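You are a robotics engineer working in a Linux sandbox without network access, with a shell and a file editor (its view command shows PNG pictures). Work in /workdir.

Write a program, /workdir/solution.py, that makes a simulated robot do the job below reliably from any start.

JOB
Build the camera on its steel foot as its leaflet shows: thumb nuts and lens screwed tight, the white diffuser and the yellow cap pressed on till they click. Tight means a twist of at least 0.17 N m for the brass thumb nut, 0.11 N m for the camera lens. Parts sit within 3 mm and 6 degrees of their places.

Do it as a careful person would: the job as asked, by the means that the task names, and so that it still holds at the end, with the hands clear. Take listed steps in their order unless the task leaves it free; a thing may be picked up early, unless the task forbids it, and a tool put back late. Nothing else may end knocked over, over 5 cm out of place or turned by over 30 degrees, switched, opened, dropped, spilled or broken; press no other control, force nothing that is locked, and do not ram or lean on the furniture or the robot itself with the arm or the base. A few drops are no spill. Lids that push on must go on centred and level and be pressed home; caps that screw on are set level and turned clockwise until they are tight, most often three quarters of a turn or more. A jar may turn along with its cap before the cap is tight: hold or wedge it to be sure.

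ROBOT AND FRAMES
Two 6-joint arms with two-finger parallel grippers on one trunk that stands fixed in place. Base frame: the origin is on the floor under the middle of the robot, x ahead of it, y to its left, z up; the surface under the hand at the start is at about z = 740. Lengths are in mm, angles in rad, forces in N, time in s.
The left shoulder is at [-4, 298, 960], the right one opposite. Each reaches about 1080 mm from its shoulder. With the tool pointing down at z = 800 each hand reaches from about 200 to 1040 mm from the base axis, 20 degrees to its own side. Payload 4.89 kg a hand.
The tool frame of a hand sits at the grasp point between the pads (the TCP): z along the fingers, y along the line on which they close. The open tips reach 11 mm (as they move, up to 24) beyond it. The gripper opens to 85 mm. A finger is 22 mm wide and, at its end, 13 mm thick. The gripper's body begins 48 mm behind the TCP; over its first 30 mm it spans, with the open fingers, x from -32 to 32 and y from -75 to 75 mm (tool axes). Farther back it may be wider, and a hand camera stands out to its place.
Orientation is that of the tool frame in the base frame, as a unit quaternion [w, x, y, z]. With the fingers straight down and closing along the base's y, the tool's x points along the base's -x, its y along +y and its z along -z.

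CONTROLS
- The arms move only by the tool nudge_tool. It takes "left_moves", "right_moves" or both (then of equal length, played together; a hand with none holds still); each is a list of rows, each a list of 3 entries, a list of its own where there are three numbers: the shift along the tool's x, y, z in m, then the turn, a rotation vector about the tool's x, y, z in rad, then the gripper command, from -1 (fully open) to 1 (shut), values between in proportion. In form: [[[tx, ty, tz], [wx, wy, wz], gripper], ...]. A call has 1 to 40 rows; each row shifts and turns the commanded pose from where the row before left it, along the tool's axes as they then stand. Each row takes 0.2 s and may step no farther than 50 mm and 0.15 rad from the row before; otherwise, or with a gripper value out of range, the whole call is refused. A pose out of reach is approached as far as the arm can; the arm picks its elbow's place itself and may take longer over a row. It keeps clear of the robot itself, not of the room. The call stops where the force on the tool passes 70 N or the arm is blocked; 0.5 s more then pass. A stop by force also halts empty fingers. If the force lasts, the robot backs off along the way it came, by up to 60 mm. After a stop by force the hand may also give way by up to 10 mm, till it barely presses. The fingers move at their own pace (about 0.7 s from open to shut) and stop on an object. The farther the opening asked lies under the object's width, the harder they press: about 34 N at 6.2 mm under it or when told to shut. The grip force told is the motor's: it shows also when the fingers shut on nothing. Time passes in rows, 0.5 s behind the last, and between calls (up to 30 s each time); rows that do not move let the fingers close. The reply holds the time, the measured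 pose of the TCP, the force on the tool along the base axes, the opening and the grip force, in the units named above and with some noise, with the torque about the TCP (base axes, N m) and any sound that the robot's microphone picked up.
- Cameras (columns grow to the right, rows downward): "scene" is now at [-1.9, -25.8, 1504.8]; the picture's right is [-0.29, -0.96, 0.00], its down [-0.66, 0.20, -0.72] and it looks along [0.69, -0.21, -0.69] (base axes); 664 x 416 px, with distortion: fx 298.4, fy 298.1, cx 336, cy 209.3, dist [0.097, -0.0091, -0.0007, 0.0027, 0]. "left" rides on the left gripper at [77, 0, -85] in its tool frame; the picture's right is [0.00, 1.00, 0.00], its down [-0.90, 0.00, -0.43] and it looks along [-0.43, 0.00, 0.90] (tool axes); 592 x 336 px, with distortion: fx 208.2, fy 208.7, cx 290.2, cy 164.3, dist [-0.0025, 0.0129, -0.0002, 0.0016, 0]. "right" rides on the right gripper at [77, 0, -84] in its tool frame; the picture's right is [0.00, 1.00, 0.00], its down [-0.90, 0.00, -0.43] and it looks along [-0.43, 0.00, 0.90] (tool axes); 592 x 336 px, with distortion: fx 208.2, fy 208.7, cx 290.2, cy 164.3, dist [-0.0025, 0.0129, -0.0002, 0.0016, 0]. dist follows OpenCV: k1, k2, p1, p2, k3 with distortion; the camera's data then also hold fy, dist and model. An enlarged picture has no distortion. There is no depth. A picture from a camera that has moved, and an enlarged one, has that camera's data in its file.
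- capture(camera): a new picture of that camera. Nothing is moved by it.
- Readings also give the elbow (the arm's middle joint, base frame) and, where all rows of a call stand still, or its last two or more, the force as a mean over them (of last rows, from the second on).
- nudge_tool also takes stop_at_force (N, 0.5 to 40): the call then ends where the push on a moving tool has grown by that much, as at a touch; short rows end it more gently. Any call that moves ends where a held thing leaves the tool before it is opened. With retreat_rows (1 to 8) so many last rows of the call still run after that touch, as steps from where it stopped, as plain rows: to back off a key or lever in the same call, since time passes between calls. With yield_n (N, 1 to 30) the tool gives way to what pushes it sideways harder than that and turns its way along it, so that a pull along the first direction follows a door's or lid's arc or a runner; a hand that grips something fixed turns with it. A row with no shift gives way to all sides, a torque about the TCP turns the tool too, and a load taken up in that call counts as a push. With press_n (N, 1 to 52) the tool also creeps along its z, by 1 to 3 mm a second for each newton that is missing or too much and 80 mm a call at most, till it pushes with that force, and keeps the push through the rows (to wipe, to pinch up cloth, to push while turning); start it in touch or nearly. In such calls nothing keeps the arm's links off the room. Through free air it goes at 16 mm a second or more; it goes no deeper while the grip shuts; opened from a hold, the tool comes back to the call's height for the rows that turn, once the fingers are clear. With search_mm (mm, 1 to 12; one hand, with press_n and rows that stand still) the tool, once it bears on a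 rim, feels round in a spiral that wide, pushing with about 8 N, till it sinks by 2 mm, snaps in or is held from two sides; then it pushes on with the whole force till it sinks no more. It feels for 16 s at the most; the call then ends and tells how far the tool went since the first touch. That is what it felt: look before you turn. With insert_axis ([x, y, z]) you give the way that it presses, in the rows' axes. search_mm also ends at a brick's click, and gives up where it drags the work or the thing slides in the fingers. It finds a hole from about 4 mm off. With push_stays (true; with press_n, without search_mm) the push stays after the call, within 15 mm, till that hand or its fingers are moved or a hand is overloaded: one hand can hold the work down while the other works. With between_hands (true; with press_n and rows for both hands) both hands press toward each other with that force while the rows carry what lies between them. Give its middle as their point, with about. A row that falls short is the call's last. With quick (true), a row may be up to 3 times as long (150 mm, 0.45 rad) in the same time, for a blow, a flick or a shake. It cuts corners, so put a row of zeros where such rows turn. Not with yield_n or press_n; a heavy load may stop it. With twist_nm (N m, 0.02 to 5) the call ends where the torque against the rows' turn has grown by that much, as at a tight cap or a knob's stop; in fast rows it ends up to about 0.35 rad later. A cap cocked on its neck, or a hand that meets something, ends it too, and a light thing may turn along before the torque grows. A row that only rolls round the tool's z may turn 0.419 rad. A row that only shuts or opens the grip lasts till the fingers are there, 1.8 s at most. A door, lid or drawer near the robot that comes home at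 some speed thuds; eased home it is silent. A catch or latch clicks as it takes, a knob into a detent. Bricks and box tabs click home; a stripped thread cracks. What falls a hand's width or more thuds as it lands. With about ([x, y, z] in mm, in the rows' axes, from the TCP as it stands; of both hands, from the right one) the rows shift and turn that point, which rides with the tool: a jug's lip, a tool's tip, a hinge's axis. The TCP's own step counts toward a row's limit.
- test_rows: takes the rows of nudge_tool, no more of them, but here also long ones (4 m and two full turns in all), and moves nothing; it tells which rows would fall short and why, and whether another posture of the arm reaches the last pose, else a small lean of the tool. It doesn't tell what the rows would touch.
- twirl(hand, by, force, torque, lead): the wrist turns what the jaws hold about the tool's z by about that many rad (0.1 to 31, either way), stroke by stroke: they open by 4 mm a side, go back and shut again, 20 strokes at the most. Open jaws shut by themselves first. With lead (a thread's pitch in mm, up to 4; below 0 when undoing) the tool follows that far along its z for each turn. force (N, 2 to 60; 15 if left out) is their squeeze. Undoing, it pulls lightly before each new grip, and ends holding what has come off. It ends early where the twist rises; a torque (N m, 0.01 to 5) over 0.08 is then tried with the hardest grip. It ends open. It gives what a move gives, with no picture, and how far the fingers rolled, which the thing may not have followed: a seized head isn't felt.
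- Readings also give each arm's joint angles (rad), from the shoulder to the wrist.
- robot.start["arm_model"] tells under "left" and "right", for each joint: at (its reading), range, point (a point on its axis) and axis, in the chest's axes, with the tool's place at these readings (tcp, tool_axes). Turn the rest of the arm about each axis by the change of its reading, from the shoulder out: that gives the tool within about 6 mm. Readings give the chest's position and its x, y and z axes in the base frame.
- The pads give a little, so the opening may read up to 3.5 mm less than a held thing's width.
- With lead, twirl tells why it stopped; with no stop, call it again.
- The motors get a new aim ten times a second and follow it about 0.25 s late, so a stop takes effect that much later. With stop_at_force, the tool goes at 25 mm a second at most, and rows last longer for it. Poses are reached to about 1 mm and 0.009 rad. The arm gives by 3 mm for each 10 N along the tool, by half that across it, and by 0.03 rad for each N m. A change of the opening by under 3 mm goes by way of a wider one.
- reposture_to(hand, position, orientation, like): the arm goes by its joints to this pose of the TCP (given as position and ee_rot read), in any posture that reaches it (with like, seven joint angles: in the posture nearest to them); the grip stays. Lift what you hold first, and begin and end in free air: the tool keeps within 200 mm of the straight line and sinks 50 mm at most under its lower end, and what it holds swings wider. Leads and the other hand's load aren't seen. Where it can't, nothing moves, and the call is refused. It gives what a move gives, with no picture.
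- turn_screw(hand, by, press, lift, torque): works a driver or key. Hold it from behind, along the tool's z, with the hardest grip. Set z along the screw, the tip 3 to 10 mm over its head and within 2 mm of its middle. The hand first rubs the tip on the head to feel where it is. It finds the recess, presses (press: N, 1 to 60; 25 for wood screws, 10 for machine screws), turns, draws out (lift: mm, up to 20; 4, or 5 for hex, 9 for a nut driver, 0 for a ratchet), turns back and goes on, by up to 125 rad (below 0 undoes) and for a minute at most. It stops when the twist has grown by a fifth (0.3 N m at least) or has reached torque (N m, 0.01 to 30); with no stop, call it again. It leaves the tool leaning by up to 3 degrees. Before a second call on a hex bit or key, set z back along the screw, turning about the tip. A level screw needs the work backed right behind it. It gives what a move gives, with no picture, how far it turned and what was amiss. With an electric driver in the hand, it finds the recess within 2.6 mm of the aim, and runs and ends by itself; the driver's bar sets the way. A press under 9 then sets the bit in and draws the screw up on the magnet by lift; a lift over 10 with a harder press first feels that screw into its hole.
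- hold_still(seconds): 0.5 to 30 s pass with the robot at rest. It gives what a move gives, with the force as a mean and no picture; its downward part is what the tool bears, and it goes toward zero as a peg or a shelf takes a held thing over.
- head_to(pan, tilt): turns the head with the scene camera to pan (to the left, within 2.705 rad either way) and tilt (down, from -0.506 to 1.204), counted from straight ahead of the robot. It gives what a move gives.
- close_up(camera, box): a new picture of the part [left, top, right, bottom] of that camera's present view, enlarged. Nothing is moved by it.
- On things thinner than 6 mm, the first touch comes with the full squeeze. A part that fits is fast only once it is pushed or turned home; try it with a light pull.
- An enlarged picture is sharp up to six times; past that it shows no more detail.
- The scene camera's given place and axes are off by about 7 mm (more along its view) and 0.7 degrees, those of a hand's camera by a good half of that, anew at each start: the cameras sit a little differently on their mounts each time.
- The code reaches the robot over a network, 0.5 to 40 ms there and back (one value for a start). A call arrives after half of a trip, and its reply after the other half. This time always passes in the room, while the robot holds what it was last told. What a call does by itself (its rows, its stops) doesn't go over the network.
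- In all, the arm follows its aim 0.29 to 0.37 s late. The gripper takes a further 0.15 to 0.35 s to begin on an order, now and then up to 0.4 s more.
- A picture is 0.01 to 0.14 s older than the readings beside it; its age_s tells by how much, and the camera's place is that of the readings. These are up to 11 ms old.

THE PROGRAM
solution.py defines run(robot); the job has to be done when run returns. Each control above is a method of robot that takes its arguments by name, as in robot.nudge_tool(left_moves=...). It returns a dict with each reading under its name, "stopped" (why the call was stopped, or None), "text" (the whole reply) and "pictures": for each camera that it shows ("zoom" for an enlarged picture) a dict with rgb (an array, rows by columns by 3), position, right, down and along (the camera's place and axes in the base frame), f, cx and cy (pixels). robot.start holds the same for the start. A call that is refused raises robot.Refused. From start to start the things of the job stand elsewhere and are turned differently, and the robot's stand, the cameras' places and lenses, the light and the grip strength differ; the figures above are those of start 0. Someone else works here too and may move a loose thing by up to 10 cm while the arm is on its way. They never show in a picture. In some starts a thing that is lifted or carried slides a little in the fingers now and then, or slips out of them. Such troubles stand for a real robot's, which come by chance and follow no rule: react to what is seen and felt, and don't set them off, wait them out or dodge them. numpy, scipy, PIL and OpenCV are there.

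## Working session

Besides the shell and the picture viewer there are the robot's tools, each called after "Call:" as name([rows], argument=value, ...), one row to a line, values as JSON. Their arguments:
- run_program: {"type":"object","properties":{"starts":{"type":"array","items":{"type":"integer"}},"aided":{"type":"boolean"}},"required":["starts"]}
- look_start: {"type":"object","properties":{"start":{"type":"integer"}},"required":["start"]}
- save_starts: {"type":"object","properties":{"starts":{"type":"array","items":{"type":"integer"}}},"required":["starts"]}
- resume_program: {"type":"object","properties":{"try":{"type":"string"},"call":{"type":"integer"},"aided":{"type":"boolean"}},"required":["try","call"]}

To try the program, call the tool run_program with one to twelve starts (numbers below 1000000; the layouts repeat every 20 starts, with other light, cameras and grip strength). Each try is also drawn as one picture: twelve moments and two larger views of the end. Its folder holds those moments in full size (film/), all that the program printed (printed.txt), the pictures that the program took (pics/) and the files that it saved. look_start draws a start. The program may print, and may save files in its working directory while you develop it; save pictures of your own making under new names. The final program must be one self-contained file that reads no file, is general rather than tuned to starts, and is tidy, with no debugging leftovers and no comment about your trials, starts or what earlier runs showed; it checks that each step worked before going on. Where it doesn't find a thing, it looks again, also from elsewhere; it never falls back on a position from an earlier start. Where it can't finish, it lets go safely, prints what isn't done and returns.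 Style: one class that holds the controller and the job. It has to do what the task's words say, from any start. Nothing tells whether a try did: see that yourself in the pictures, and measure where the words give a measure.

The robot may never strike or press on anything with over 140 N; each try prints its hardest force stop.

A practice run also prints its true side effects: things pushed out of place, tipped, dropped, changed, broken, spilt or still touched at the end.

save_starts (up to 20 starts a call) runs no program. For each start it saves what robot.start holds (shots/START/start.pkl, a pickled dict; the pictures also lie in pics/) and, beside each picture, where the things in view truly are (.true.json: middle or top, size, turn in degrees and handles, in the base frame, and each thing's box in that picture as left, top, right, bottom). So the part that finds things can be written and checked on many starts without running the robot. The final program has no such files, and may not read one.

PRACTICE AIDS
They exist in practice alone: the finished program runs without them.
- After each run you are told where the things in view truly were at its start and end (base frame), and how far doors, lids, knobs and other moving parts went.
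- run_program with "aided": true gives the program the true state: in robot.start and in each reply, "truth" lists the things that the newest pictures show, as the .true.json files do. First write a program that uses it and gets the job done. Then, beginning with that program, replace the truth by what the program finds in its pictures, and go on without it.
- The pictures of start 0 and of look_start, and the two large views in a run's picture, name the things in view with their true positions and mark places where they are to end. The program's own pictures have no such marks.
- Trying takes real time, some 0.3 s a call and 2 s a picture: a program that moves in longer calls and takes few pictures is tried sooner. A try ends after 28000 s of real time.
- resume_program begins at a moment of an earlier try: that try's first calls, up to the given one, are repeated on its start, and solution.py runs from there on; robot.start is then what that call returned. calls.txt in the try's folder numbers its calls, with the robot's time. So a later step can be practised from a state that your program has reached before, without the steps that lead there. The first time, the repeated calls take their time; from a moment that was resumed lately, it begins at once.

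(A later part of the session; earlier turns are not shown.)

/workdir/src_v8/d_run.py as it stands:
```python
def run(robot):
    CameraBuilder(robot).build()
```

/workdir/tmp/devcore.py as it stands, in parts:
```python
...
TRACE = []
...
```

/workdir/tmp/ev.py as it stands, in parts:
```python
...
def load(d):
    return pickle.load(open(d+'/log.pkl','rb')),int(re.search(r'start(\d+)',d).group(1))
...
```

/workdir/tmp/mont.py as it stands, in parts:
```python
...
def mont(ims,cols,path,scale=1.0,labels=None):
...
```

View /workdir/runs/034_start156/film.png

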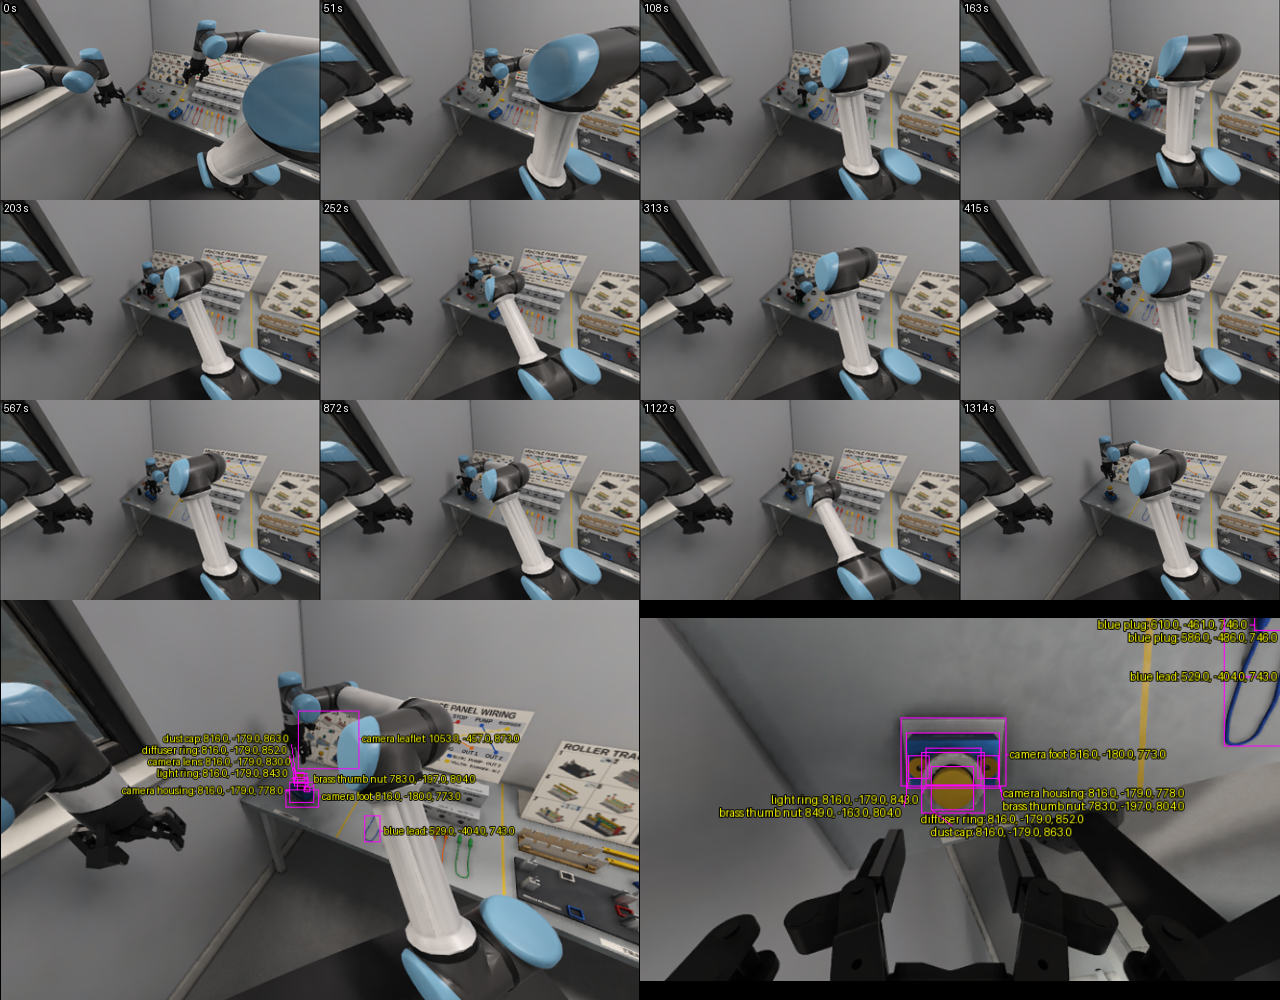

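```bash
cd /workdir; ls runs/034_start156 runs/034_start156/film; ls runs/034_start156/pics | wc -l; ls runs/034_start156/pics | tail -30; tail -5 runs/034_start156/calls.txt; grep -n twirl runs/034_start156/calls.txt runs/034_start159/calls.txt
```

```text
runs/034_start156:
calls.txt
film
film.png
pics
printed.txt
solution.py

runs/034_start156/film:
00_0s.png
01_51s.png
02_108s.png
03_163s.png
04_203s.png
05_252s.png
06_313s.png
07_415s.png
08_567s.png
09_872s.png
10_1122s.png
11_1314s.png
280
517_zoom.json
517_zoom.png
520_zoom.json
520_zoom.png
521_zoom.json
521_zoom.png
522_zoom.json
522_zoom.png
530_zoom.json
530_zoom.png
531_zoom.json
531_zoom.png
544_zoom.json
544_zoom.png
545_zoom.json
545_zoom.png
548_zoom.json
548_zoom.png
549_zoom.json
549_zoom.png
550_zoom.json
550_zoom.png
557_zoom.json
557_zoom.png
558_zoom.json
558_zoom.png
570_zoom.json
570_zoom.png
571_zoom.json
571_zoom.png
523 1309.8 s nudge_tool
524 1309.9 s close_up
525 1310.4 s close_up
526 1311.7 s nudge_tool
527 1314.3 s nudge_tool
runs/034_start156/calls.txt:257:257 566.5 s twirl
runs/034_start156/calls.txt:261:261 622.2 s twirl
runs/034_start156/calls.txt:263:263 679.6 s twirl
runs/034_start156/calls.txt:315:315 818.6 s twirl
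runs/034_start156/calls.txt:317:317 871.7 s twirl
runs/034_start156/calls.txt:319:319 929.9 s twirl
runs/034_start156/calls.txt:388:388 1063.4 s twirl
runs/034_start156/calls.txt:391:391 1101.2 s twirl
runs/034_start159/calls.txt:205:205 391.6 s twirl
runs/034_start159/calls.txt:209:209 455.5 s twirl
runs/034_start159/calls.txt:213:213 508.7 s twirl
runs/034_start159/calls.txt:263:263 633.7 s twirl
runs/034_start159/calls.txt:266:266 696.4 s twirl
runs/034_start159/calls.txt:270:270 749.9 s twirl
runs/034_start159/calls.txt:346:346 905.7 s twirl
runs/034_start159/calls.txt:350:350 935.1 s twirl
```

```bash
cd /workdir/tmp; cat mont.py; cat > hid.py <<'E'
import sys,glob,json,numpy as np,cv2
from PIL import Image
from mont import mont
C={'teal':(80,100),'orange':(5,14),'green':(55,80),'brass':(16,25)}
def pick(run,xyz,col):
    best=None
    for f in sorted(glob.glob(f'/workdir/runs/{run}/pics/*_zoom.json'),key=lambda f:int(f.split('/')[-1].split('_')[0])):
        j=json.load(open(f)); j=j.get('camera',j) if isinstance(j.get('camera'),dict) else j
        d=np.array(xyz)-j['position']; z=d@j['along']
        if not 30<z<330: continue
        u,v=j['f']*(d@j['right'])/z+j['cx'],j['f']*(d@j['down'])/z+j['cy']
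        im=np.array(Image.open(f[:-5]+'.png').convert('RGB'))
        if abs(u-296)<40 and abs(v-168)<30 and j['f']>330:
            h=cv2.cvtColor(im,cv2.COLOR_RGB2HSV)[100:236,200:392]
            n=((h[...,0]>=C[col][0])&(h[...,0]<=C[col][1])&(h[...,1]>90)).mean()
            if n>0.04: best=(im,f'{run[-3:]} {col} {f.split("/")[-1][:3]}')
    return best
jobs=eval(sys.argv[1]); r=[pick(*j) for j in jobs]; print([x and x[1] for x in r]); r=[x for x in r if x]
mont([x[0] for x in r],3,'/workdir/tmp/m.png',0.8,[x[1] for x in r])
E
python3 hid.py "[('034_start151',(592,464,784),'green'),('034_start154',(819,-104,827),'orange'),('034_start161',(778,-156,827),'orange'),('034_start156',(816,-179,804),'teal'),('034_start159',(523,461,804),'teal'),('034_start156',(849,-163,768),'brass'),('034_start158',(637,280,768),'brass')]"
```

```text
import sys,pickle,numpy as np,cv2
from PIL import Image
def mont(ims,cols,path,scale=1.0,labels=None):
    out=[]
    H=max(i.shape[0] for i in ims);W=max(i.shape[1] for i in ims)
    for k,i in enumerate(ims):
        c=np.zeros((H,W,3),np.uint8); c[:i.shape[0],:i.shape[1]]=i if i.ndim==3 else i[...,None]
        if scale!=1: c=cv2.resize(c,None,fx=scale,fy=scale,interpolation=cv2.INTER_AREA if scale<1 else cv2.INTER_CUBIC)
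        if labels: cv2.putText(c,str(labels[k]),(3,14),0,0.5,(255,255,0),1)
        out.append(c)
    while len(out)%cols: out.append(np.zeros_like(out[0]))
    Image.fromarray(np.vstack([np.hstack(out[i:i+cols]) for i in range(0,len(out),cols)])).save(path)
if __name__=='__main__':
    L=pickle.load(open(sys.argv[1],'rb'))
    a,b=int(sys.argv[2]),int(sys.argv[3]); cols=int(sys.argv[4]) if len(sys.argv)>4 else 3
    sc=float(sys.argv[5]) if len(sys.argv)>5 else 1
    L=list(enumerate(L))[a:b]
    mont([l['pic']['rgb'] for i,l in L],cols,'/workdir/tmp/m.png',sc,[f"{i} {l['tag']}" for i,l in L])
['151 green 212', '154 orange 431', '161 orange 512', '156 teal 400', '159 teal 342', '156 brass 166', '158 brass 525']
```

View /workdir/tmp/m.png

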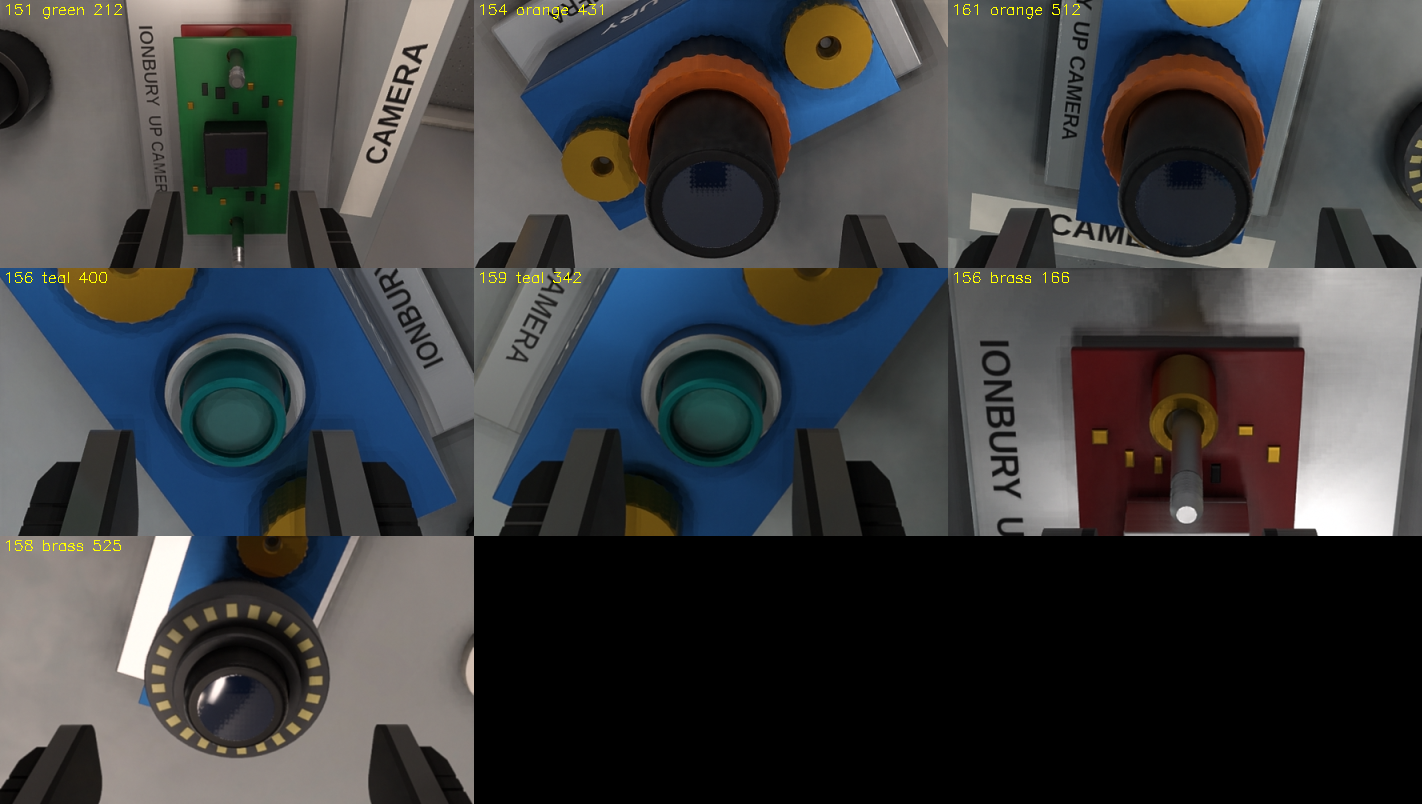

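```bash
cd /workdir/tmp; sed -i 's/        if not 30<z<330: continue/        if not 30<z<330 or (col=="brass" and int(f.split("\/")[-1].split("_")[0])>200): continue/' hid.py; python3 hid.py "[('034_start158',(637,280,768),'brass'),('034_start158',(624,353,768),'brass')]"; md5sum ../solution.py
```

```text
['158 brass 156', '158 brass 187']
8002544b85aea12200a5fafbb9a5c730  ../solution.py
```

View /workdir/tmp/m.png

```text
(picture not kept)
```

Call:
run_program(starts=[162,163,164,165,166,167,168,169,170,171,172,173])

```text
start 162: the program ran to its end; ended at 1175 s after 488 calls; force stops 0; side effects: none; picture: runs/035_start162/film.png
truly, at the start (base frame, mm): camera foot middle [610.0, 406.0, 773.0], turned 123.0 degrees; processor board middle [649.0, 708.0, 748.0], turned 162.0 degrees; brass spacer middle [600.0, 273.0, 749.0], turned -55.0 degrees; brass spacer middle [681.0, 225.0, 749.0], turned -129.0 degrees; sensor board middle [812.0, 645.0, 747.0], turned -89.0 degrees; camera housing middle [768.0, 298.0, 764.0], turned 88.0 degrees; colour filter middle [636.0, 243.0, 747.0], turned -157.0 degrees; focus ring middle [540.0, 600.0, 746.0], turned 146.0 degrees; light ring middle [814.0, 502.0, 750.0], turned -60.0 degrees; brass thumb nut middle [646.0, 563.0, 747.0], turned -147.0 degrees; brass thumb nut middle [726.0, 400.0, 747.0], turned -159.0 degrees; camera lens middle [609.0, 633.0, 772.0], turned 96.0 degrees; diffuser ring middle [834.0, 405.0, 744.0], turned 61.0 degrees; dust cap middle [710.0, 584.0, 746.0], turned 150.0 degrees; red lead middle [609.0, 58.0, 743.0]; blue lead middle [610.0, 139.0, 743.0]
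truly, at the end (base frame, mm): camera foot middle [610.0, 408.0, 773.0], turned 119.0 degrees; processor board middle [610.0, 408.0, 765.0], turned 118.0 degrees; brass spacer middle [592.0, 440.0, 768.0], turned -56.0 degrees; brass spacer middle [628.0, 376.0, 768.0], turned -129.0 degrees; sensor board middle [611.0, 408.0, 784.0], turned -61.0 degrees; camera housing middle [610.0, 408.0, 778.0], turned 119.0 degrees; colour filter middle [610.0, 408.0, 804.0], turned -158.0 degrees; focus ring middle [611.0, 408.0, 827.0], turned 132.0 degrees; light ring middle [610.0, 408.0, 843.0], turned -61.0 degrees; brass thumb nut middle [628.0, 375.0, 804.0], turned -159.0 degrees; brass thumb nut middle [593.0, 440.0, 804.0], turned 173.0 degrees; camera lens middle [610.0, 408.0, 830.0], turned 105.0 degrees; diffuser ring middle [610.0, 408.0, 852.0], turned 59.0 degrees; dust cap middle [610.0, 408.0, 863.0], turned 149.0 degrees; blue plug middle [708.0, 156.0, 746.0], turned -90.0 degrees; blue lead middle [610.0, 139.0, 743.0]
The focus ring slipped out of the fingers.
The camera is built.

start 163: the program ran to its end; ended at 1097 s after 469 calls; force stops 0; side effects: none; picture: runs/035_start163/film.png
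truly, at the start (base frame, mm): camera foot middle [604.0, 493.0, 773.0], turned -100.0 degrees; processor board middle [699.0, 663.0, 748.0], turned -70.0 degrees; brass spacer middle [693.0, 267.0, 749.0], turned -164.0 degrees; brass spacer middle [751.0, 555.0, 749.0], turned -76.0 degrees; sensor board middle [702.0, 472.0, 747.0], turned -94.0 degrees; camera housing middle [596.0, 324.0, 764.0], turned 151.0 degrees; colour filter middle [635.0, 205.0, 747.0], turned 144.0 degrees; focus ring middle [832.0, 659.0, 746.0], turned -13.0 degrees; light ring middle [541.0, 657.0, 750.0], turned -102.0 degrees; brass thumb nut middle [701.0, 581.0, 747.0], turned -13.0 degrees; brass thumb nut middle [802.0, 564.0, 747.0], turned 79.0 degrees; camera lens middle [612.0, 615.0, 772.0], turned -97.0 degrees; diffuser ring middle [788.0, 449.0, 744.0], turned 159.0 degrees; dust cap middle [796.0, 227.0, 746.0], turned -45.0 degrees; red lead middle [609.0, 58.0, 743.0]; yellow lead middle [610.0, -22.0, 743.0]
truly, at the end (base frame, mm): camera foot middle [603.0, 494.0, 773.0], turned -100.0 degrees; processor board middle [603.0, 494.0, 765.0], turned -100.0 degrees; brass spacer middle [596.0, 458.0, 768.0], turned -78.0 degrees; sensor board middle [602.0, 493.0, 784.0], turned -100.0 degrees; camera housing middle [603.0, 493.0, 778.0], turned 80.0 degrees; colour filter middle [602.0, 493.0, 804.0], turned 144.0 degrees; focus ring middle [602.0, 493.0, 827.0], turned -14.0 degrees; light ring middle [603.0, 493.0, 843.0], turned -73.0 degrees; brass thumb nut middle [596.0, 457.0, 804.0], turned -55.0 degrees; brass thumb nut middle [609.0, 530.0, 804.0], turned 45.0 degrees; camera lens middle [603.0, 493.0, 830.0], turned -122.0 degrees; diffuser ring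 middle [603.0, 493.0, 852.0], turned 159.0 degrees; dust cap middle [603.0, 493.0, 863.0], turned -44.0 degrees; blue plug middle [708.0, 155.0, 746.0], turned -90.0 degrees; blue lead middle [610.0, 138.0, 743.0]; camera leaflet middle [1027.0, 449.0, 873.0], turned -92.0 degrees
The camera is built.

start 164: the program ran to its end; ended at 1237 s after 499 calls; force stops 0; side effects: none; picture: runs/035_start164/film.png
truly, at the start (base frame, mm): camera foot middle [604.0, 429.0, 773.0], turned -153.0 degrees; processor board middle [849.0, 620.0, 748.0], turned 122.0 degrees; brass spacer middle [890.0, 354.0, 749.0], turned -57.0 degrees; brass spacer middle [733.0, 216.0, 749.0], turned 100.0 degrees; sensor board middle [761.0, 454.0, 747.0], turned -84.0 degrees; camera housing middle [747.0, 316.0, 764.0], turned -94.0 degrees; colour filter middle [863.0, 208.0, 747.0], turned 28.0 degrees; focus ring middle [674.0, 552.0, 746.0], turned -175.0 degrees; light ring middle [760.0, 564.0, 750.0], turned -87.0 degrees; brass thumb nut middle [600.0, 574.0, 747.0], turned -7.0 degrees; brass thumb nut middle [630.0, 633.0, 747.0], turned -83.0 degrees; camera lens middle [704.0, 636.0, 772.0], turned 155.0 degrees; diffuser ring middle [610.0, 262.0, 744.0], turned -46.0 degrees; dust cap middle [853.0, 446.0, 746.0], turned 91.0 degrees; red lead middle [609.0, 8.0, 743.0]; blue lead middle [610.0, 88.0, 743.0]
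truly, at the end (base frame, mm): camera foot middle [603.0, 429.0, 773.0], turned -154.0 degrees; processor board middle [604.0, 430.0, 765.0], turned -153.0 degrees; brass spacer middle [637.0, 446.0, 768.0], turned -60.0 degrees; sensor board middle [604.0, 430.0, 784.0], turned -154.0 degrees; camera housing middle [604.0, 429.0, 778.0], turned -154.0 degrees; focus ring middle [604.0, 429.0, 827.0], turned 111.0 degrees; light ring middle [604.0, 429.0, 843.0], turned -90.0 degrees; brass thumb nut middle [570.0, 413.0, 804.0], turned -13.0 degrees; brass thumb nut middle [637.0, 446.0, 804.0], turned -59.0 degrees; camera lens middle [604.0, 429.0, 830.0], turned 156.0 degrees; diffuser ring middle [604.0, 429.0, 852.0], turned -50.0 degrees; dust cap middle [604.0, 429.0, 863.0], turned 88.0 degrees; blue plug middle [708.0, 105.0, 746.0], turned -90.0 degrees; blue lead middle [610.0, 88.0, 743.0]; blue plug middle [708.0, 71.0, 746.0], turned -90.0 degrees; camera leaflet middle [1022.0, 435.0, 873.0], turned -90.0 degrees
The thumb nut slipped out of the fingers.
The camera is built.

start 165: the program ran to its end; ended at 1201 s after 475 calls; force stops 0; side effects: none; picture: runs/035_start165/film.png
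truly, at the start (base frame, mm): camera foot middle [807.0, -157.0, 773.0], turned -131.0 degrees; processor board middle [1001.0, -112.0, 748.0], turned 87.0 degrees; brass spacer middle [714.0, -216.0, 749.0], turned -160.0 degrees; brass spacer middle [639.0, -277.0, 749.0], turned 93.0 degrees; sensor board middle [749.0, -418.0, 747.0], turned 93.0 degrees; camera housing middle [611.0, -372.0, 764.0], turned -51.0 degrees; colour filter middle [871.0, -431.0, 747.0], turned -44.0 degrees; focus ring middle [1083.0, -174.0, 746.0], turned 136.0 degrees; light ring middle [922.0, -229.0, 750.0], turned -46.0 degrees; brass thumb nut middle [973.0, -293.0, 747.0], turned 162.0 degrees; brass thumb nut middle [661.0, -172.0, 747.0], turned -42.0 degrees; camera lens middle [740.0, -84.0, 772.0], turned -104.0 degrees; diffuser ring middle [883.0, -326.0, 744.0], turned -21.0 degrees; dust cap middle [736.0, -302.0, 746.0], turned 62.0 degrees; blue plug middle [610.0, -461.0, 746.0], turned -135.0 degrees; blue plug middle [586.0, -486.0, 746.0], turned -135.0 degrees
truly, at the end (base frame, mm): camera foot middle [806.0, -157.0, 773.0], turned -131.0 degrees; processor board middle [807.0, -157.0, 765.0], turned 49.0 degrees; brass spacer middle [831.0, -128.0, 768.0], turned -151.0 degrees; brass spacer middle [782.0, -185.0, 768.0], turned 93.0 degrees; sensor board middle [807.0, -156.0, 784.0], turned 49.0 degrees; camera housing middle [807.0, -156.0, 778.0], turned -131.0 degrees; colour filter middle [806.0, -156.0, 804.0], turned -26.0 degrees; focus ring middle [807.0, -156.0, 827.0], turned 46.0 degrees; light ring middle [807.0, -156.0, 843.0], turned -46.0 degrees; brass thumb nut middle [782.0, -185.0, 804.0], turned 143.0 degrees; brass thumb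 nut middle [830.0, -129.0, 804.0], turned -68.0 degrees; camera lens middle [807.0, -156.0, 830.0], turned -99.0 degrees; diffuser ring middle [807.0, -156.0, 852.0], turned -21.0 degrees; dust cap middle [807.0, -156.0, 863.0], turned 61.0 degrees; camera leaflet middle [1078.0, -446.0, 873.0], turned -137.0 degrees; blue plug middle [610.0, -461.0, 746.0], turned -135.0 degrees
The camera is built.

start 166: the program ran to its end; ended at 1083 s after 438 calls; force stops 0; side effects: none; picture: runs/035_start166/film.png
truly, at the start (base frame, mm): camera foot middle [574.0, 502.0, 773.0], turned -94.0 degrees; processor board middle [645.0, 687.0, 748.0], turned 178.0 degrees; brass spacer middle [555.0, 268.0, 749.0], turned -102.0 degrees; brass spacer middle [587.0, 335.0, 749.0], turned -125.0 degrees; sensor board middle [810.0, 659.0, 747.0], turned -59.0 degrees; camera housing middle [688.0, 407.0, 764.0], turned -92.0 degrees; colour filter middle [705.0, 228.0, 747.0], turned -174.0 degrees; focus ring middle [548.0, 641.0, 746.0], turned -70.0 degrees; light ring middle [710.0, 590.0, 750.0], turned -57.0 degrees; brass thumb nut middle [584.0, 385.0, 747.0], turned 65.0 degrees; brass thumb nut middle [508.0, 358.0, 747.0], turned -83.0 degrees; camera lens middle [825.0, 573.0, 772.0], turned -178.0 degrees; diffuser ring middle [789.0, 397.0, 744.0], turned 0.0 degrees; dust cap middle [503.0, 260.0, 746.0], turned 39.0 degrees; red lead middle [559.0, 58.0, 743.0]; yellow lead middle [560.0, -22.0, 743.0]
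truly, at the end (base frame, mm): camera foot middle [574.0, 502.0, 773.0], turned -96.0 degrees; processor board middle [573.0, 502.0, 765.0], turned -96.0 degrees; brass spacer middle [578.0, 539.0, 768.0], turned -78.0 degrees; brass spacer middle [570.0, 465.0, 768.0], turned -130.0 degrees; sensor board middle [573.0, 502.0, 784.0], turned -96.0 degrees; camera housing middle [574.0, 502.0, 778.0], turned -95.0 degrees; colour filter middle [574.0, 501.0, 804.0], turned 160.0 degrees; focus ring middle [574.0, 502.0, 827.0], turned -97.0 degrees; light ring middle [574.0, 502.0, 843.0], turned -52.0 degrees; brass thumb nut middle [570.0, 465.0, 804.0], turned 30.0 degrees; brass thumb nut middle [577.0, 539.0, 804.0], turned -122.0 degrees; camera lens middle [574.0, 502.0, 830.0], turned -177.0 degrees; diffuser ring middle [574.0, 502.0, 852.0], turned 5.0 degrees; dust cap middle [574.0, 502.0, 863.0], turned 43.0 degrees; blue plug middle [658.0, 155.0, 746.0], turned -90.0 degrees; camera leaflet middle [972.0, 485.0, 873.0], turned -90.0 degrees
The camera is built.

start 167: the program ran to its end; ended at 1141 s after 492 calls; force stops 0; side effects: none; picture: runs/035_start167/film.png
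truly, at the start (base frame, mm): camera foot middle [750.0, -237.0, 773.0], turned 43.0 degrees; processor board middle [967.0, -281.0, 748.0], turned 20.0 degrees; brass spacer middle [721.0, -434.0, 749.0], turned 37.0 degrees; brass spacer middle [853.0, -292.0, 749.0], turned 78.0 degrees; sensor board middle [939.0, -187.0, 747.0], turned -137.0 degrees; camera housing middle [851.0, -412.0, 764.0], turned -27.0 degrees; colour filter middle [804.0, -74.0, 747.0], turned -179.0 degrees; focus ring middle [906.0, -10.0, 746.0], turned 53.0 degrees; light ring middle [681.0, -376.0, 750.0], turned -70.0 degrees; brass thumb nut middle [1072.0, -197.0, 747.0], turned -60.0 degrees; brass thumb nut middle [857.0, -146.0, 747.0], turned -41.0 degrees; camera lens middle [743.0, -105.0, 772.0], turned 159.0 degrees; diffuser ring middle [659.0, -167.0, 744.0], turned -175.0 degrees; dust cap middle [925.0, -110.0, 746.0], turned 124.0 degrees; blue plug middle [610.0, -461.0, 746.0], turned -135.0 degrees; blue plug middle [586.0, -486.0, 746.0], turned -135.0 degrees
truly, at the end (base frame, mm): camera foot middle [749.0, -236.0, 773.0], turned 41.0 degrees; brass spacer middle [777.0, -212.0, 768.0], turned 38.0 degrees; brass spacer middle [721.0, -260.0, 768.0], turned 76.0 degrees; sensor board middle [749.0, -237.0, 784.0], turned -139.0 degrees; camera housing middle [749.0, -236.0, 778.0], turned 41.0 degrees; colour filter middle [749.0, -237.0, 804.0], turned 173.0 degrees; focus ring middle [749.0, -236.0, 827.0], turned 45.0 degrees; light ring middle [749.0, -237.0, 843.0], turned -69.0 degrees; brass thumb nut middle [777.0, -212.0, 804.0], turned -54.0 degrees; brass thumb nut middle [721.0, -260.0, 804.0], turned -70.0 degrees; camera lens middle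 [749.0, -236.0, 830.0], turned 165.0 degrees; diffuser ring middle [749.0, -237.0, 852.0], turned -174.0 degrees; dust cap middle [749.0, -236.0, 863.0], turned 126.0 degrees; blue plug middle [610.0, -461.0, 746.0], turned -135.0 degrees; blue lead middle [529.0, -404.0, 743.0]; blue plug middle [586.0, -486.0, 746.0], turned -135.0 degrees
The camera is built.

start 168: the program ran to its end; ended at 1040 s after 438 calls; force stops 0; side effects: none; picture: runs/035_start168/film.png
truly, at the start (base frame, mm): camera foot middle [725.0, -213.0, 773.0], turned -158.0 degrees; processor board middle [915.0, -327.0, 748.0], turned 56.0 degrees; brass spacer middle [807.0, -145.0, 749.0], turned -124.0 degrees; brass spacer middle [644.0, -338.0, 749.0], turned 5.0 degrees; sensor board middle [819.0, -64.0, 747.0], turned -75.0 degrees; camera housing middle [723.0, -453.0, 764.0], turned -133.0 degrees; colour filter middle [715.0, -368.0, 747.0], turned 166.0 degrees; focus ring middle [975.0, -133.0, 746.0], turned 173.0 degrees; light ring middle [894.0, -227.0, 750.0], turned -47.0 degrees; brass thumb nut middle [902.0, -103.0, 747.0], turned -114.0 degrees; brass thumb nut middle [861.0, -157.0, 747.0], turned 154.0 degrees; camera lens middle [1028.0, -199.0, 772.0], turned 31.0 degrees; diffuser ring middle [779.0, -526.0, 744.0], turned -152.0 degrees; dust cap middle [573.0, -335.0, 746.0], turned -89.0 degrees; red lead middle [436.0, -496.0, 743.0]; yellow lead middle [380.0, -553.0, 743.0]
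truly, at the end (base frame, mm): camera foot middle [724.0, -212.0, 773.0], turned -158.0 degrees; processor board middle [723.0, -212.0, 765.0], turned 22.0 degrees; brass spacer middle [690.0, -225.0, 768.0], turned -120.0 degrees; brass spacer middle [758.0, -198.0, 768.0], turned 8.0 degrees; sensor board middle [724.0, -211.0, 784.0], turned -158.0 degrees; camera housing middle [724.0, -211.0, 778.0], turned -158.0 degrees; colour filter middle [724.0, -211.0, 804.0], turned -175.0 degrees; focus ring middle [724.0, -211.0, 827.0], turned -163.0 degrees; light ring middle [724.0, -211.0, 843.0], turned -45.0 degrees; brass thumb nut middle [689.0, -226.0, 804.0], turned -136.0 degrees; brass thumb nut middle [758.0, -198.0, 804.0], turned 127.0 degrees; camera lens middle [724.0, -211.0, 830.0], turned 46.0 degrees; diffuser ring middle [724.0, -211.0, 852.0], turned -150.0 degrees; dust cap middle [724.0, -211.0, 863.0], turned -79.0 degrees; blue plug middle [575.0, -497.0, 746.0], turned -135.0 degrees; blue lead middle [493.0, -439.0, 743.0]
The camera is built.

start 169: the program ran to its end; ended at 1125 s after 488 calls; force stops 0; side effects: none; picture: runs/035_start169/film.png
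truly, at the start (base frame, mm): camera foot middle [568.0, 351.0, 773.0], turned 163.0 degrees; processor board middle [545.0, 562.0, 748.0], turned 109.0 degrees; brass spacer middle [743.0, 361.0, 749.0], turned 125.0 degrees; sensor board middle [622.0, 515.0, 747.0], turned -89.0 degrees; camera housing middle [540.0, 138.0, 764.0], turned 13.0 degrees; colour filter middle [830.0, 264.0, 747.0], turned 39.0 degrees; focus ring middle [829.0, 554.0, 746.0], turned 150.0 degrees; light ring middle [702.0, 157.0, 750.0], turned 85.0 degrees; brass thumb nut middle [564.0, 479.0, 747.0], turned 114.0 degrees; brass thumb nut middle [827.0, 485.0, 747.0], turned -19.0 degrees; camera lens middle [764.0, 543.0, 772.0], turned -179.0 degrees; diffuser ring middle [799.0, 408.0, 744.0], turned -176.0 degrees; dust cap middle [782.0, 166.0, 746.0], turned -35.0 degrees; blue lead middle [560.0, 38.0, 743.0]; red lead middle [559.0, -42.0, 743.0]; blue plug middle [658.0, 55.0, 746.0], turned -90.0 degrees
truly, at the end (base frame, mm): camera foot middle [568.0, 351.0, 773.0], turned 163.0 degrees; processor board middle [568.0, 351.0, 765.0], turned 164.0 degrees; brass spacer middle [532.0, 362.0, 768.0], turned 117.0 degrees; sensor board middle [568.0, 351.0, 784.0], turned -17.0 degrees; camera housing middle [568.0, 351.0, 778.0], turned -17.0 degrees; colour filter middle [568.0, 350.0, 804.0], turned 41.0 degrees; focus ring middle [568.0, 351.0, 827.0], turned 164.0 degrees; light ring middle [568.0, 351.0, 843.0], turned 88.0 degrees; brass thumb nut middle [603.0, 340.0, 804.0], turned 91.0 degrees; brass thumb nut middle [532.0, 362.0, 804.0], turned -126.0 degrees; camera lens middle [568.0, 351.0, 830.0], turned -169.0 degrees; diffuser ring middle [568.0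, 351.0, 852.0], turned -172.0 degrees; dust cap middle [568.0, 351.0, 863.0], turned -32.0 degrees; blue plug middle [658.0, 55.0, 746.0], turned -90.0 degrees; blue lead middle [560.0, 38.0, 743.0]; blue plug middle [658.0, 21.0, 746.0], turned -90.0 degrees
The camera is built.

start 170: the program ran to its end; ended at 1253 s after 510 calls; force stops 0; side effects: none; picture: runs/035_start170/film.png
truly, at the start (base frame, mm): camera foot middle [754.0, -157.0, 773.0], turned 118.0 degrees; processor board middle [961.0, -149.0, 748.0], turned -138.0 degrees; brass spacer middle [632.0, -296.0, 749.0], turned 161.0 degrees; brass spacer middle [535.0, -379.0, 749.0], turned 154.0 degrees; sensor board middle [749.0, -374.0, 747.0], turned -49.0 degrees; camera housing middle [729.0, -518.0, 764.0], turned 107.0 degrees; colour filter middle [863.0, -399.0, 747.0], turned 102.0 degrees; focus ring middle [867.0, 3.0, 746.0], turned 118.0 degrees; light ring middle [1025.0, -246.0, 750.0], turned -174.0 degrees; brass thumb nut middle [968.0, -337.0, 747.0], turned 115.0 degrees; brass thumb nut middle [600.0, -262.0, 747.0], turned 146.0 degrees; camera lens middle [862.0, -106.0, 772.0], turned -31.0 degrees; diffuser ring middle [907.0, -278.0, 744.0], turned 46.0 degrees; dust cap middle [800.0, -309.0, 746.0], turned -157.0 degrees; blue plug middle [575.0, -497.0, 746.0], turned -135.0 degrees; blue plug middle [550.0, -521.0, 746.0], turned -135.0 degrees
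truly, at the end (base frame, mm): camera foot middle [754.0, -156.0, 773.0], turned 117.0 degrees; processor board middle [753.0, -156.0, 765.0], turned -63.0 degrees; brass spacer middle [771.0, -189.0, 768.0], turned 77.0 degrees; sensor board middle [754.0, -156.0, 784.0], turned -63.0 degrees; camera housing middle [754.0, -156.0, 778.0], turned 117.0 degrees; colour filter middle [753.0, -155.0, 804.0], turned 99.0 degrees; focus ring middle [754.0, -156.0, 827.0], turned 155.0 degrees; light ring middle [754.0, -156.0, 843.0], turned -179.0 degrees; brass thumb nut middle [737.0, -123.0, 804.0], turned 19.0 degrees; brass thumb nut middle [770.0, -189.0, 804.0], turned 106.0 degrees; camera lens middle [754.0, -156.0, 830.0], turned -25.0 degrees; diffuser ring middle [754.0, -156.0, 852.0], turned 43.0 degrees; dust cap middle [754.0, -156.0, 863.0], turned -160.0 degrees; blue plug middle [575.0, -497.0, 746.0], turned -135.0 degrees; blue lead middle [493.0, -439.0, 743.0]; camera leaflet middle [1030.0, -486.0, 873.0], turned -135.0 degrees
The spacer slipped out of the fingers.
The light ring slipped out of the fingers.
The camera is built.

start 171: the program ran to its end; ended at 1184 s after 484 calls; force stops 0; side effects: none; picture: runs/035_start171/film.png
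truly, at the start (base frame, mm): camera foot middle [561.0, 579.0, 773.0], turned 92.0 degrees; processor board middle [720.0, 541.0, 748.0], turned -12.0 degrees; brass spacer middle [582.0, 290.0, 749.0], turned 87.0 degrees; sensor board middle [690.0, 167.0, 747.0], turned -157.0 degrees; camera housing middle [703.0, 348.0, 764.0], turned 59.0 degrees; colour filter middle [683.0, 256.0, 747.0], turned 67.0 degrees; focus ring middle [590.0, 400.0, 746.0], turned -166.0 degrees; light ring middle [838.0, 573.0, 750.0], turned -81.0 degrees; brass thumb nut middle [788.0, 370.0, 747.0], turned 7.0 degrees; brass thumb nut middle [743.0, 639.0, 747.0], turned -56.0 degrees; camera lens middle [699.0, 463.0, 772.0], turned 44.0 degrees; diffuser ring middle [867.0, 432.0, 744.0], turned 31.0 degrees; dust cap middle [875.0, 284.0, 746.0], turned 1.0 degrees; red lead middle [609.0, 8.0, 743.0]; blue lead middle [610.0, 88.0, 743.0]; yellow lead middle [610.0, -72.0, 743.0]
truly, at the end (base frame, mm): camera foot middle [594.0, 461.0, 773.0], turned 99.0 degrees; processor board middle [594.0, 462.0, 765.0], turned -81.0 degrees; brass spacer middle [589.0, 498.0, 768.0], turned 86.0 degrees; sensor board middle [594.0, 461.0, 784.0], turned -81.0 degrees; camera housing middle [594.0, 461.0, 778.0], turned 99.0 degrees; focus ring middle [594.0, 461.0, 827.0], turned 164.0 degrees; light ring middle [594.0, 461.0, 843.0], turned -81.0 degrees; brass thumb nut middle [588.0, 498.0, 804.0], turned -18.0 degrees; brass thumb nut middle [600.0, 425.0, 804.0], turned -92.0 degrees; camera lens middle [594.0, 461.0, 830.0], turned 49.0 degrees; diffuser ring middle [594.0, 461.0, 852.0], turned 31.0 degrees; dust cap middle [594.0, 461.0, 863.0], turned 0.0 degrees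; blue plug middle [708.0, 105.0, 746.0], turned -90.0 degrees; blue lead middle [610.0, 88.0, 743.0]; camera leaflet middle [1028.0, 425.0, 873.0], turned -88.0 degrees
The camera is built.

start 172: the program ran to its end; ended at 1136 s after 476 calls; force stops 0; side effects: none; picture: runs/035_start172/film.png
truly, at the start (base frame, mm): camera foot middle [745.0, -271.0, 773.0], turned -135.0 degrees; processor board middle [985.0, -196.0, 748.0], turned -53.0 degrees; brass spacer middle [691.0, -208.0, 749.0], turned 105.0 degrees; brass spacer middle [735.0, -378.0, 749.0], turned 59.0 degrees; sensor board middle [821.0, -328.0, 747.0], turned -129.0 degrees; camera housing middle [637.0, -412.0, 764.0], turned -126.0 degrees; colour filter middle [959.0, -340.0, 747.0], turned 57.0 degrees; focus ring middle [770.0, -493.0, 746.0], turned 160.0 degrees; light ring middle [902.0, -410.0, 750.0], turned 94.0 degrees; brass thumb nut middle [895.0, -120.0, 747.0], turned -38.0 degrees; brass thumb nut middle [571.0, -336.0, 747.0], turned 168.0 degrees; camera lens middle [851.0, -181.0, 772.0], turned 35.0 degrees; diffuser ring middle [903.0, -243.0, 744.0], turned 42.0 degrees; dust cap middle [495.0, -422.0, 746.0], turned 159.0 degrees; blue plug middle [575.0, -567.0, 746.0], turned -135.0 degrees; blue plug middle [550.0, -592.0, 746.0], turned -135.0 degrees
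truly, at the end (base frame, mm): camera foot middle [743.0, -270.0, 773.0], turned -137.0 degrees; processor board middle [743.0, -270.0, 765.0], turned -137.0 degrees; brass spacer middle [770.0, -245.0, 768.0], turned 83.0 degrees; brass spacer middle [715.0, -296.0, 768.0], turned 44.0 degrees; sensor board middle [742.0, -271.0, 784.0], turned -137.0 degrees; camera housing middle [742.0, -271.0, 778.0], turned -136.0 degrees; colour filter middle [742.0, -270.0, 804.0], turned 62.0 degrees; focus ring middle [743.0, -271.0, 827.0], turned 163.0 degrees; light ring middle [743.0, -271.0, 843.0], turned 99.0 degrees; brass thumb nut middle [716.0, -296.0, 804.0], turned -81.0 degrees; brass thumb nut middle [769.0, -245.0, 804.0], turned 144.0 degrees; camera lens middle [742.0, -271.0, 830.0], turned 47.0 degrees; diffuser ring middle [743.0, -271.0, 852.0], turned 45.0 degrees; dust cap middle [743.0, -271.0, 863.0], turned 163.0 degrees; blue plug middle [575.0, -567.0, 746.0], turned -135.0 degrees; blue lead middle [493.0, -510.0, 743.0]
The camera is built.

start 173: the program ran to its end; ended at 1248 s after 522 calls; force stops 0; side effects: none; picture: runs/035_start173/film.png
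truly, at the start (base frame, mm): camera foot middle [586.0, 392.0, 773.0], turned -87.0 degrees; processor board middle [683.0, 593.0, 748.0], turned 3.0 degrees; brass spacer middle [667.0, 535.0, 749.0], turned -100.0 degrees; brass spacer middle [821.0, 312.0, 749.0], turned 141.0 degrees; sensor board middle [720.0, 339.0, 747.0], turned -59.0 degrees; camera housing middle [723.0, 169.0, 764.0], turned -87.0 degrees; colour filter middle [622.0, 163.0, 747.0], turned -86.0 degrees; focus ring middle [881.0, 564.0, 746.0], turned 177.0 degrees; light ring middle [793.0, 543.0, 750.0], turned -84.0 degrees; brass thumb nut middle [506.0, 512.0, 747.0], turned -35.0 degrees; brass thumb nut middle [719.0, 507.0, 747.0], turned 162.0 degrees; camera lens middle [618.0, 514.0, 772.0], turned -3.0 degrees; diffuser ring middle [841.0, 417.0, 744.0], turned -45.0 degrees; dust cap middle [611.0, 284.0, 746.0], turned 116.0 degrees; blue lead middle [610.0, 38.0, 743.0]; red lead middle [609.0, -42.0, 743.0]
truly, at the end (base frame, mm): camera foot middle [585.0, 392.0, 773.0], turned -91.0 degrees; processor board middle [585.0, 392.0, 765.0], turned -92.0 degrees; brass spacer middle [585.0, 429.0, 768.0], turned -134.0 degrees; brass spacer middle [584.0, 355.0, 768.0], turned 141.0 degrees; sensor board middle [584.0, 392.0, 784.0], turned -91.0 degrees; camera housing middle [585.0, 392.0, 778.0], turned -92.0 degrees; colour filter middle [585.0, 392.0, 804.0], turned -87.0 degrees; focus ring middle [585.0, 392.0, 827.0], turned -136.0 degrees; light ring middle [585.0, 393.0, 843.0], turned -85.0 degrees; brass thumb nut middle [585.0, 429.0, 804.0], turned 66.0 degrees; brass thumb nut middle [584.0, 355.0, 804.0], turned 126.0 degrees; camera lens middle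 [585.0, 392.0, 830.0], turned -2.0 degrees; diffuser ring middle [585.0, 393.0, 852.0], turned -47.0 degrees; dust cap middle [585.0, 392.0, 863.0], turned 114.0 degrees; blue lead middle [610.0, 38.0, 743.0]; blue plug middle [708.0, 55.0, 746.0], turned -90.0 degrees
The diffuser slipped out of the fingers.
The camera is built.
```

```bash
cd /workdir; md5sum solution.py tmp/final_034.py runs/034_start150/solution.py runs/035_start173/solution.py; grep -c "pickle\|truth\|TRACE" solution.py; grep -H slipped runs/034*/printed.txt runs/035*/printed.txt; grep -l "camera is built" runs/034*/printed.txt runs/035*/printed.txt | wc -l
cd tmp; sed -i 's/>200): continue/>260): continue/; s/C={/C={"red":(0,4),/; s/mont(\[x\[0\] for x in r\],3,/mont([x[0] for x in r],4,/; s/,0.8,/,0.65,/' hid.py
python3 hid.py "[('035_start163',(609,530,768),'brass'),('035_start164',(570,413,768),'brass'),('035_start164',(604,429,804),'teal'),('035_start167',(749,-236,765),'red'),('035_start169',(603,340,768),'brass'),('035_start170',(737,-123,768),'brass'),('035_start171',(600,425,768),'brass'),('035_start171',(594,461,804),'teal')]"
```

```text
8002544b85aea12200a5fafbb9a5c730  solution.py
8002544b85aea12200a5fafbb9a5c730  tmp/final_034.py
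8002544b85aea12200a5fafbb9a5c730  runs/034_start150/solution.py
8002544b85aea12200a5fafbb9a5c730  runs/035_start173/solution.py
0
runs/034_start150/printed.txt:The thumb nut slipped out of the fingers.
runs/034_start150/printed.txt:The thumb nut slipped out of the fingers.
runs/034_start158/printed.txt:The thumb nut slipped out of the fingers.
runs/035_start162/printed.txt:The focus ring slipped out of the fingers.
runs/035_start164/printed.txt:The thumb nut slipped out of the fingers.
runs/035_start170/printed.txt:The spacer slipped out of the fingers.
runs/035_start170/printed.txt:The light ring slipped out of the fingers.
runs/035_start173/printed.txt:The diffuser slipped out of the fingers.
24
['163 brass 135', '164 brass 120', '164 teal 357', '167 red 160', None, '170 brass 171', '171 brass 175', '171 teal 371']
```

View /workdir/tmp/m.png

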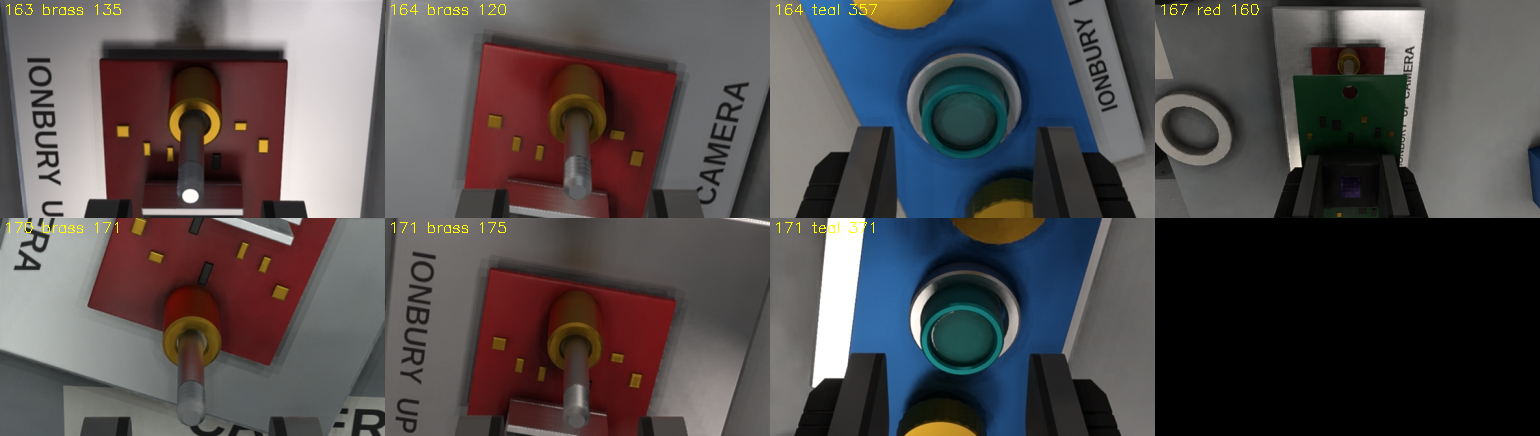

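```bash
cd /workdir/tmp; sed -i 's/if n>0.04/if n>=0/; s/>260): continue/>260 or j["f"]<800 and col=="brass"): continue/' hid.py; python3 - <<'E'
import glob,json,numpy as np
from PIL import Image
from mont import mont
ims,lab=[],[]
for f in sorted(glob.glob('/workdir/runs/035_start169/pics/*_zoom.json')):
    n=int(f.split('/')[-1].split('_')[0])
    if not 90<n<215: continue
    j=json.load(open(f)); j=j['camera'] if isinstance(j.get('camera'),dict) else j
    d=np.array([603,340,768])-j['position']; z=d@j['along']
    u,v=j['f']*(d@j['right'])/z+j['cx'],j['f']*(d@j['down'])/z+j['cy']
    if 30<z<260 and 30<u<560 and 20<v<316: ims.append(np.array(Image.open(f[:-5]+'.png').convert('RGB'))); lab.append(n)
print(lab); mont(ims[-12:],4,'m.png',0.62,lab[-12:])
E
```

```text
[102, 115, 116, 130, 131, 141, 147, 178, 179, 189, 195, 196, 211, 212]
```

View /workdir/tmp/m.png

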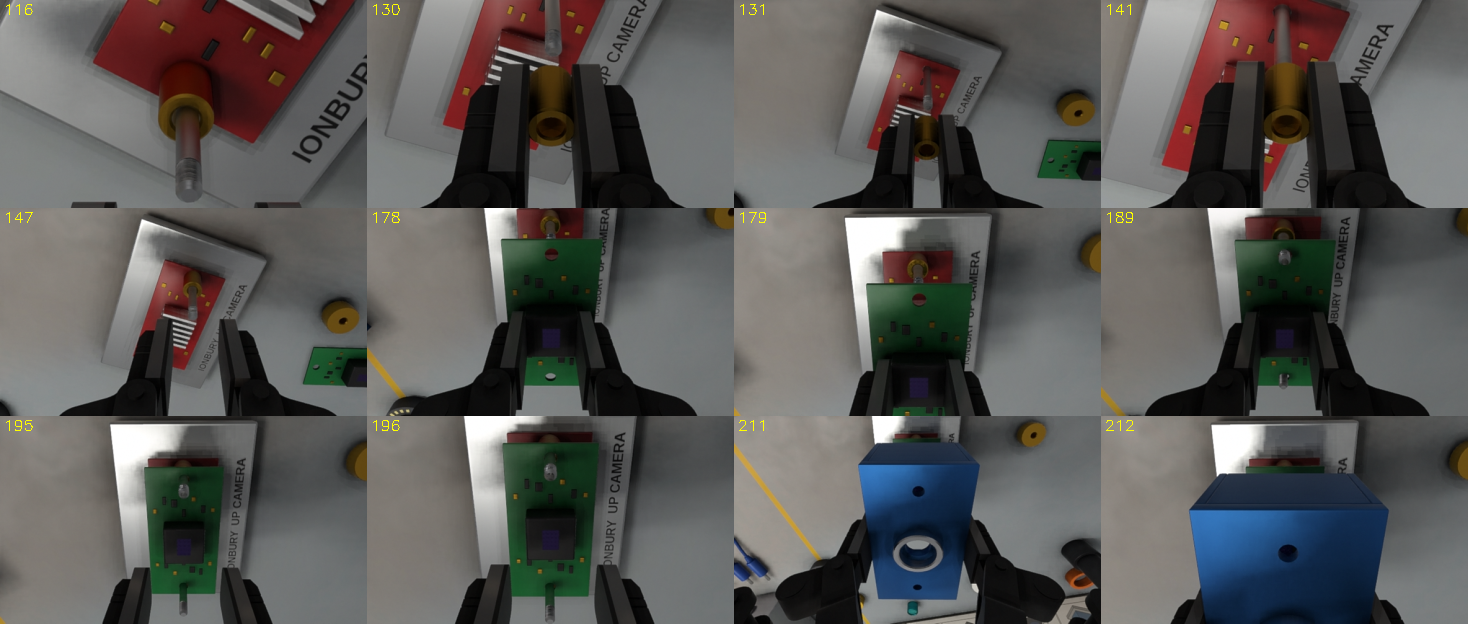

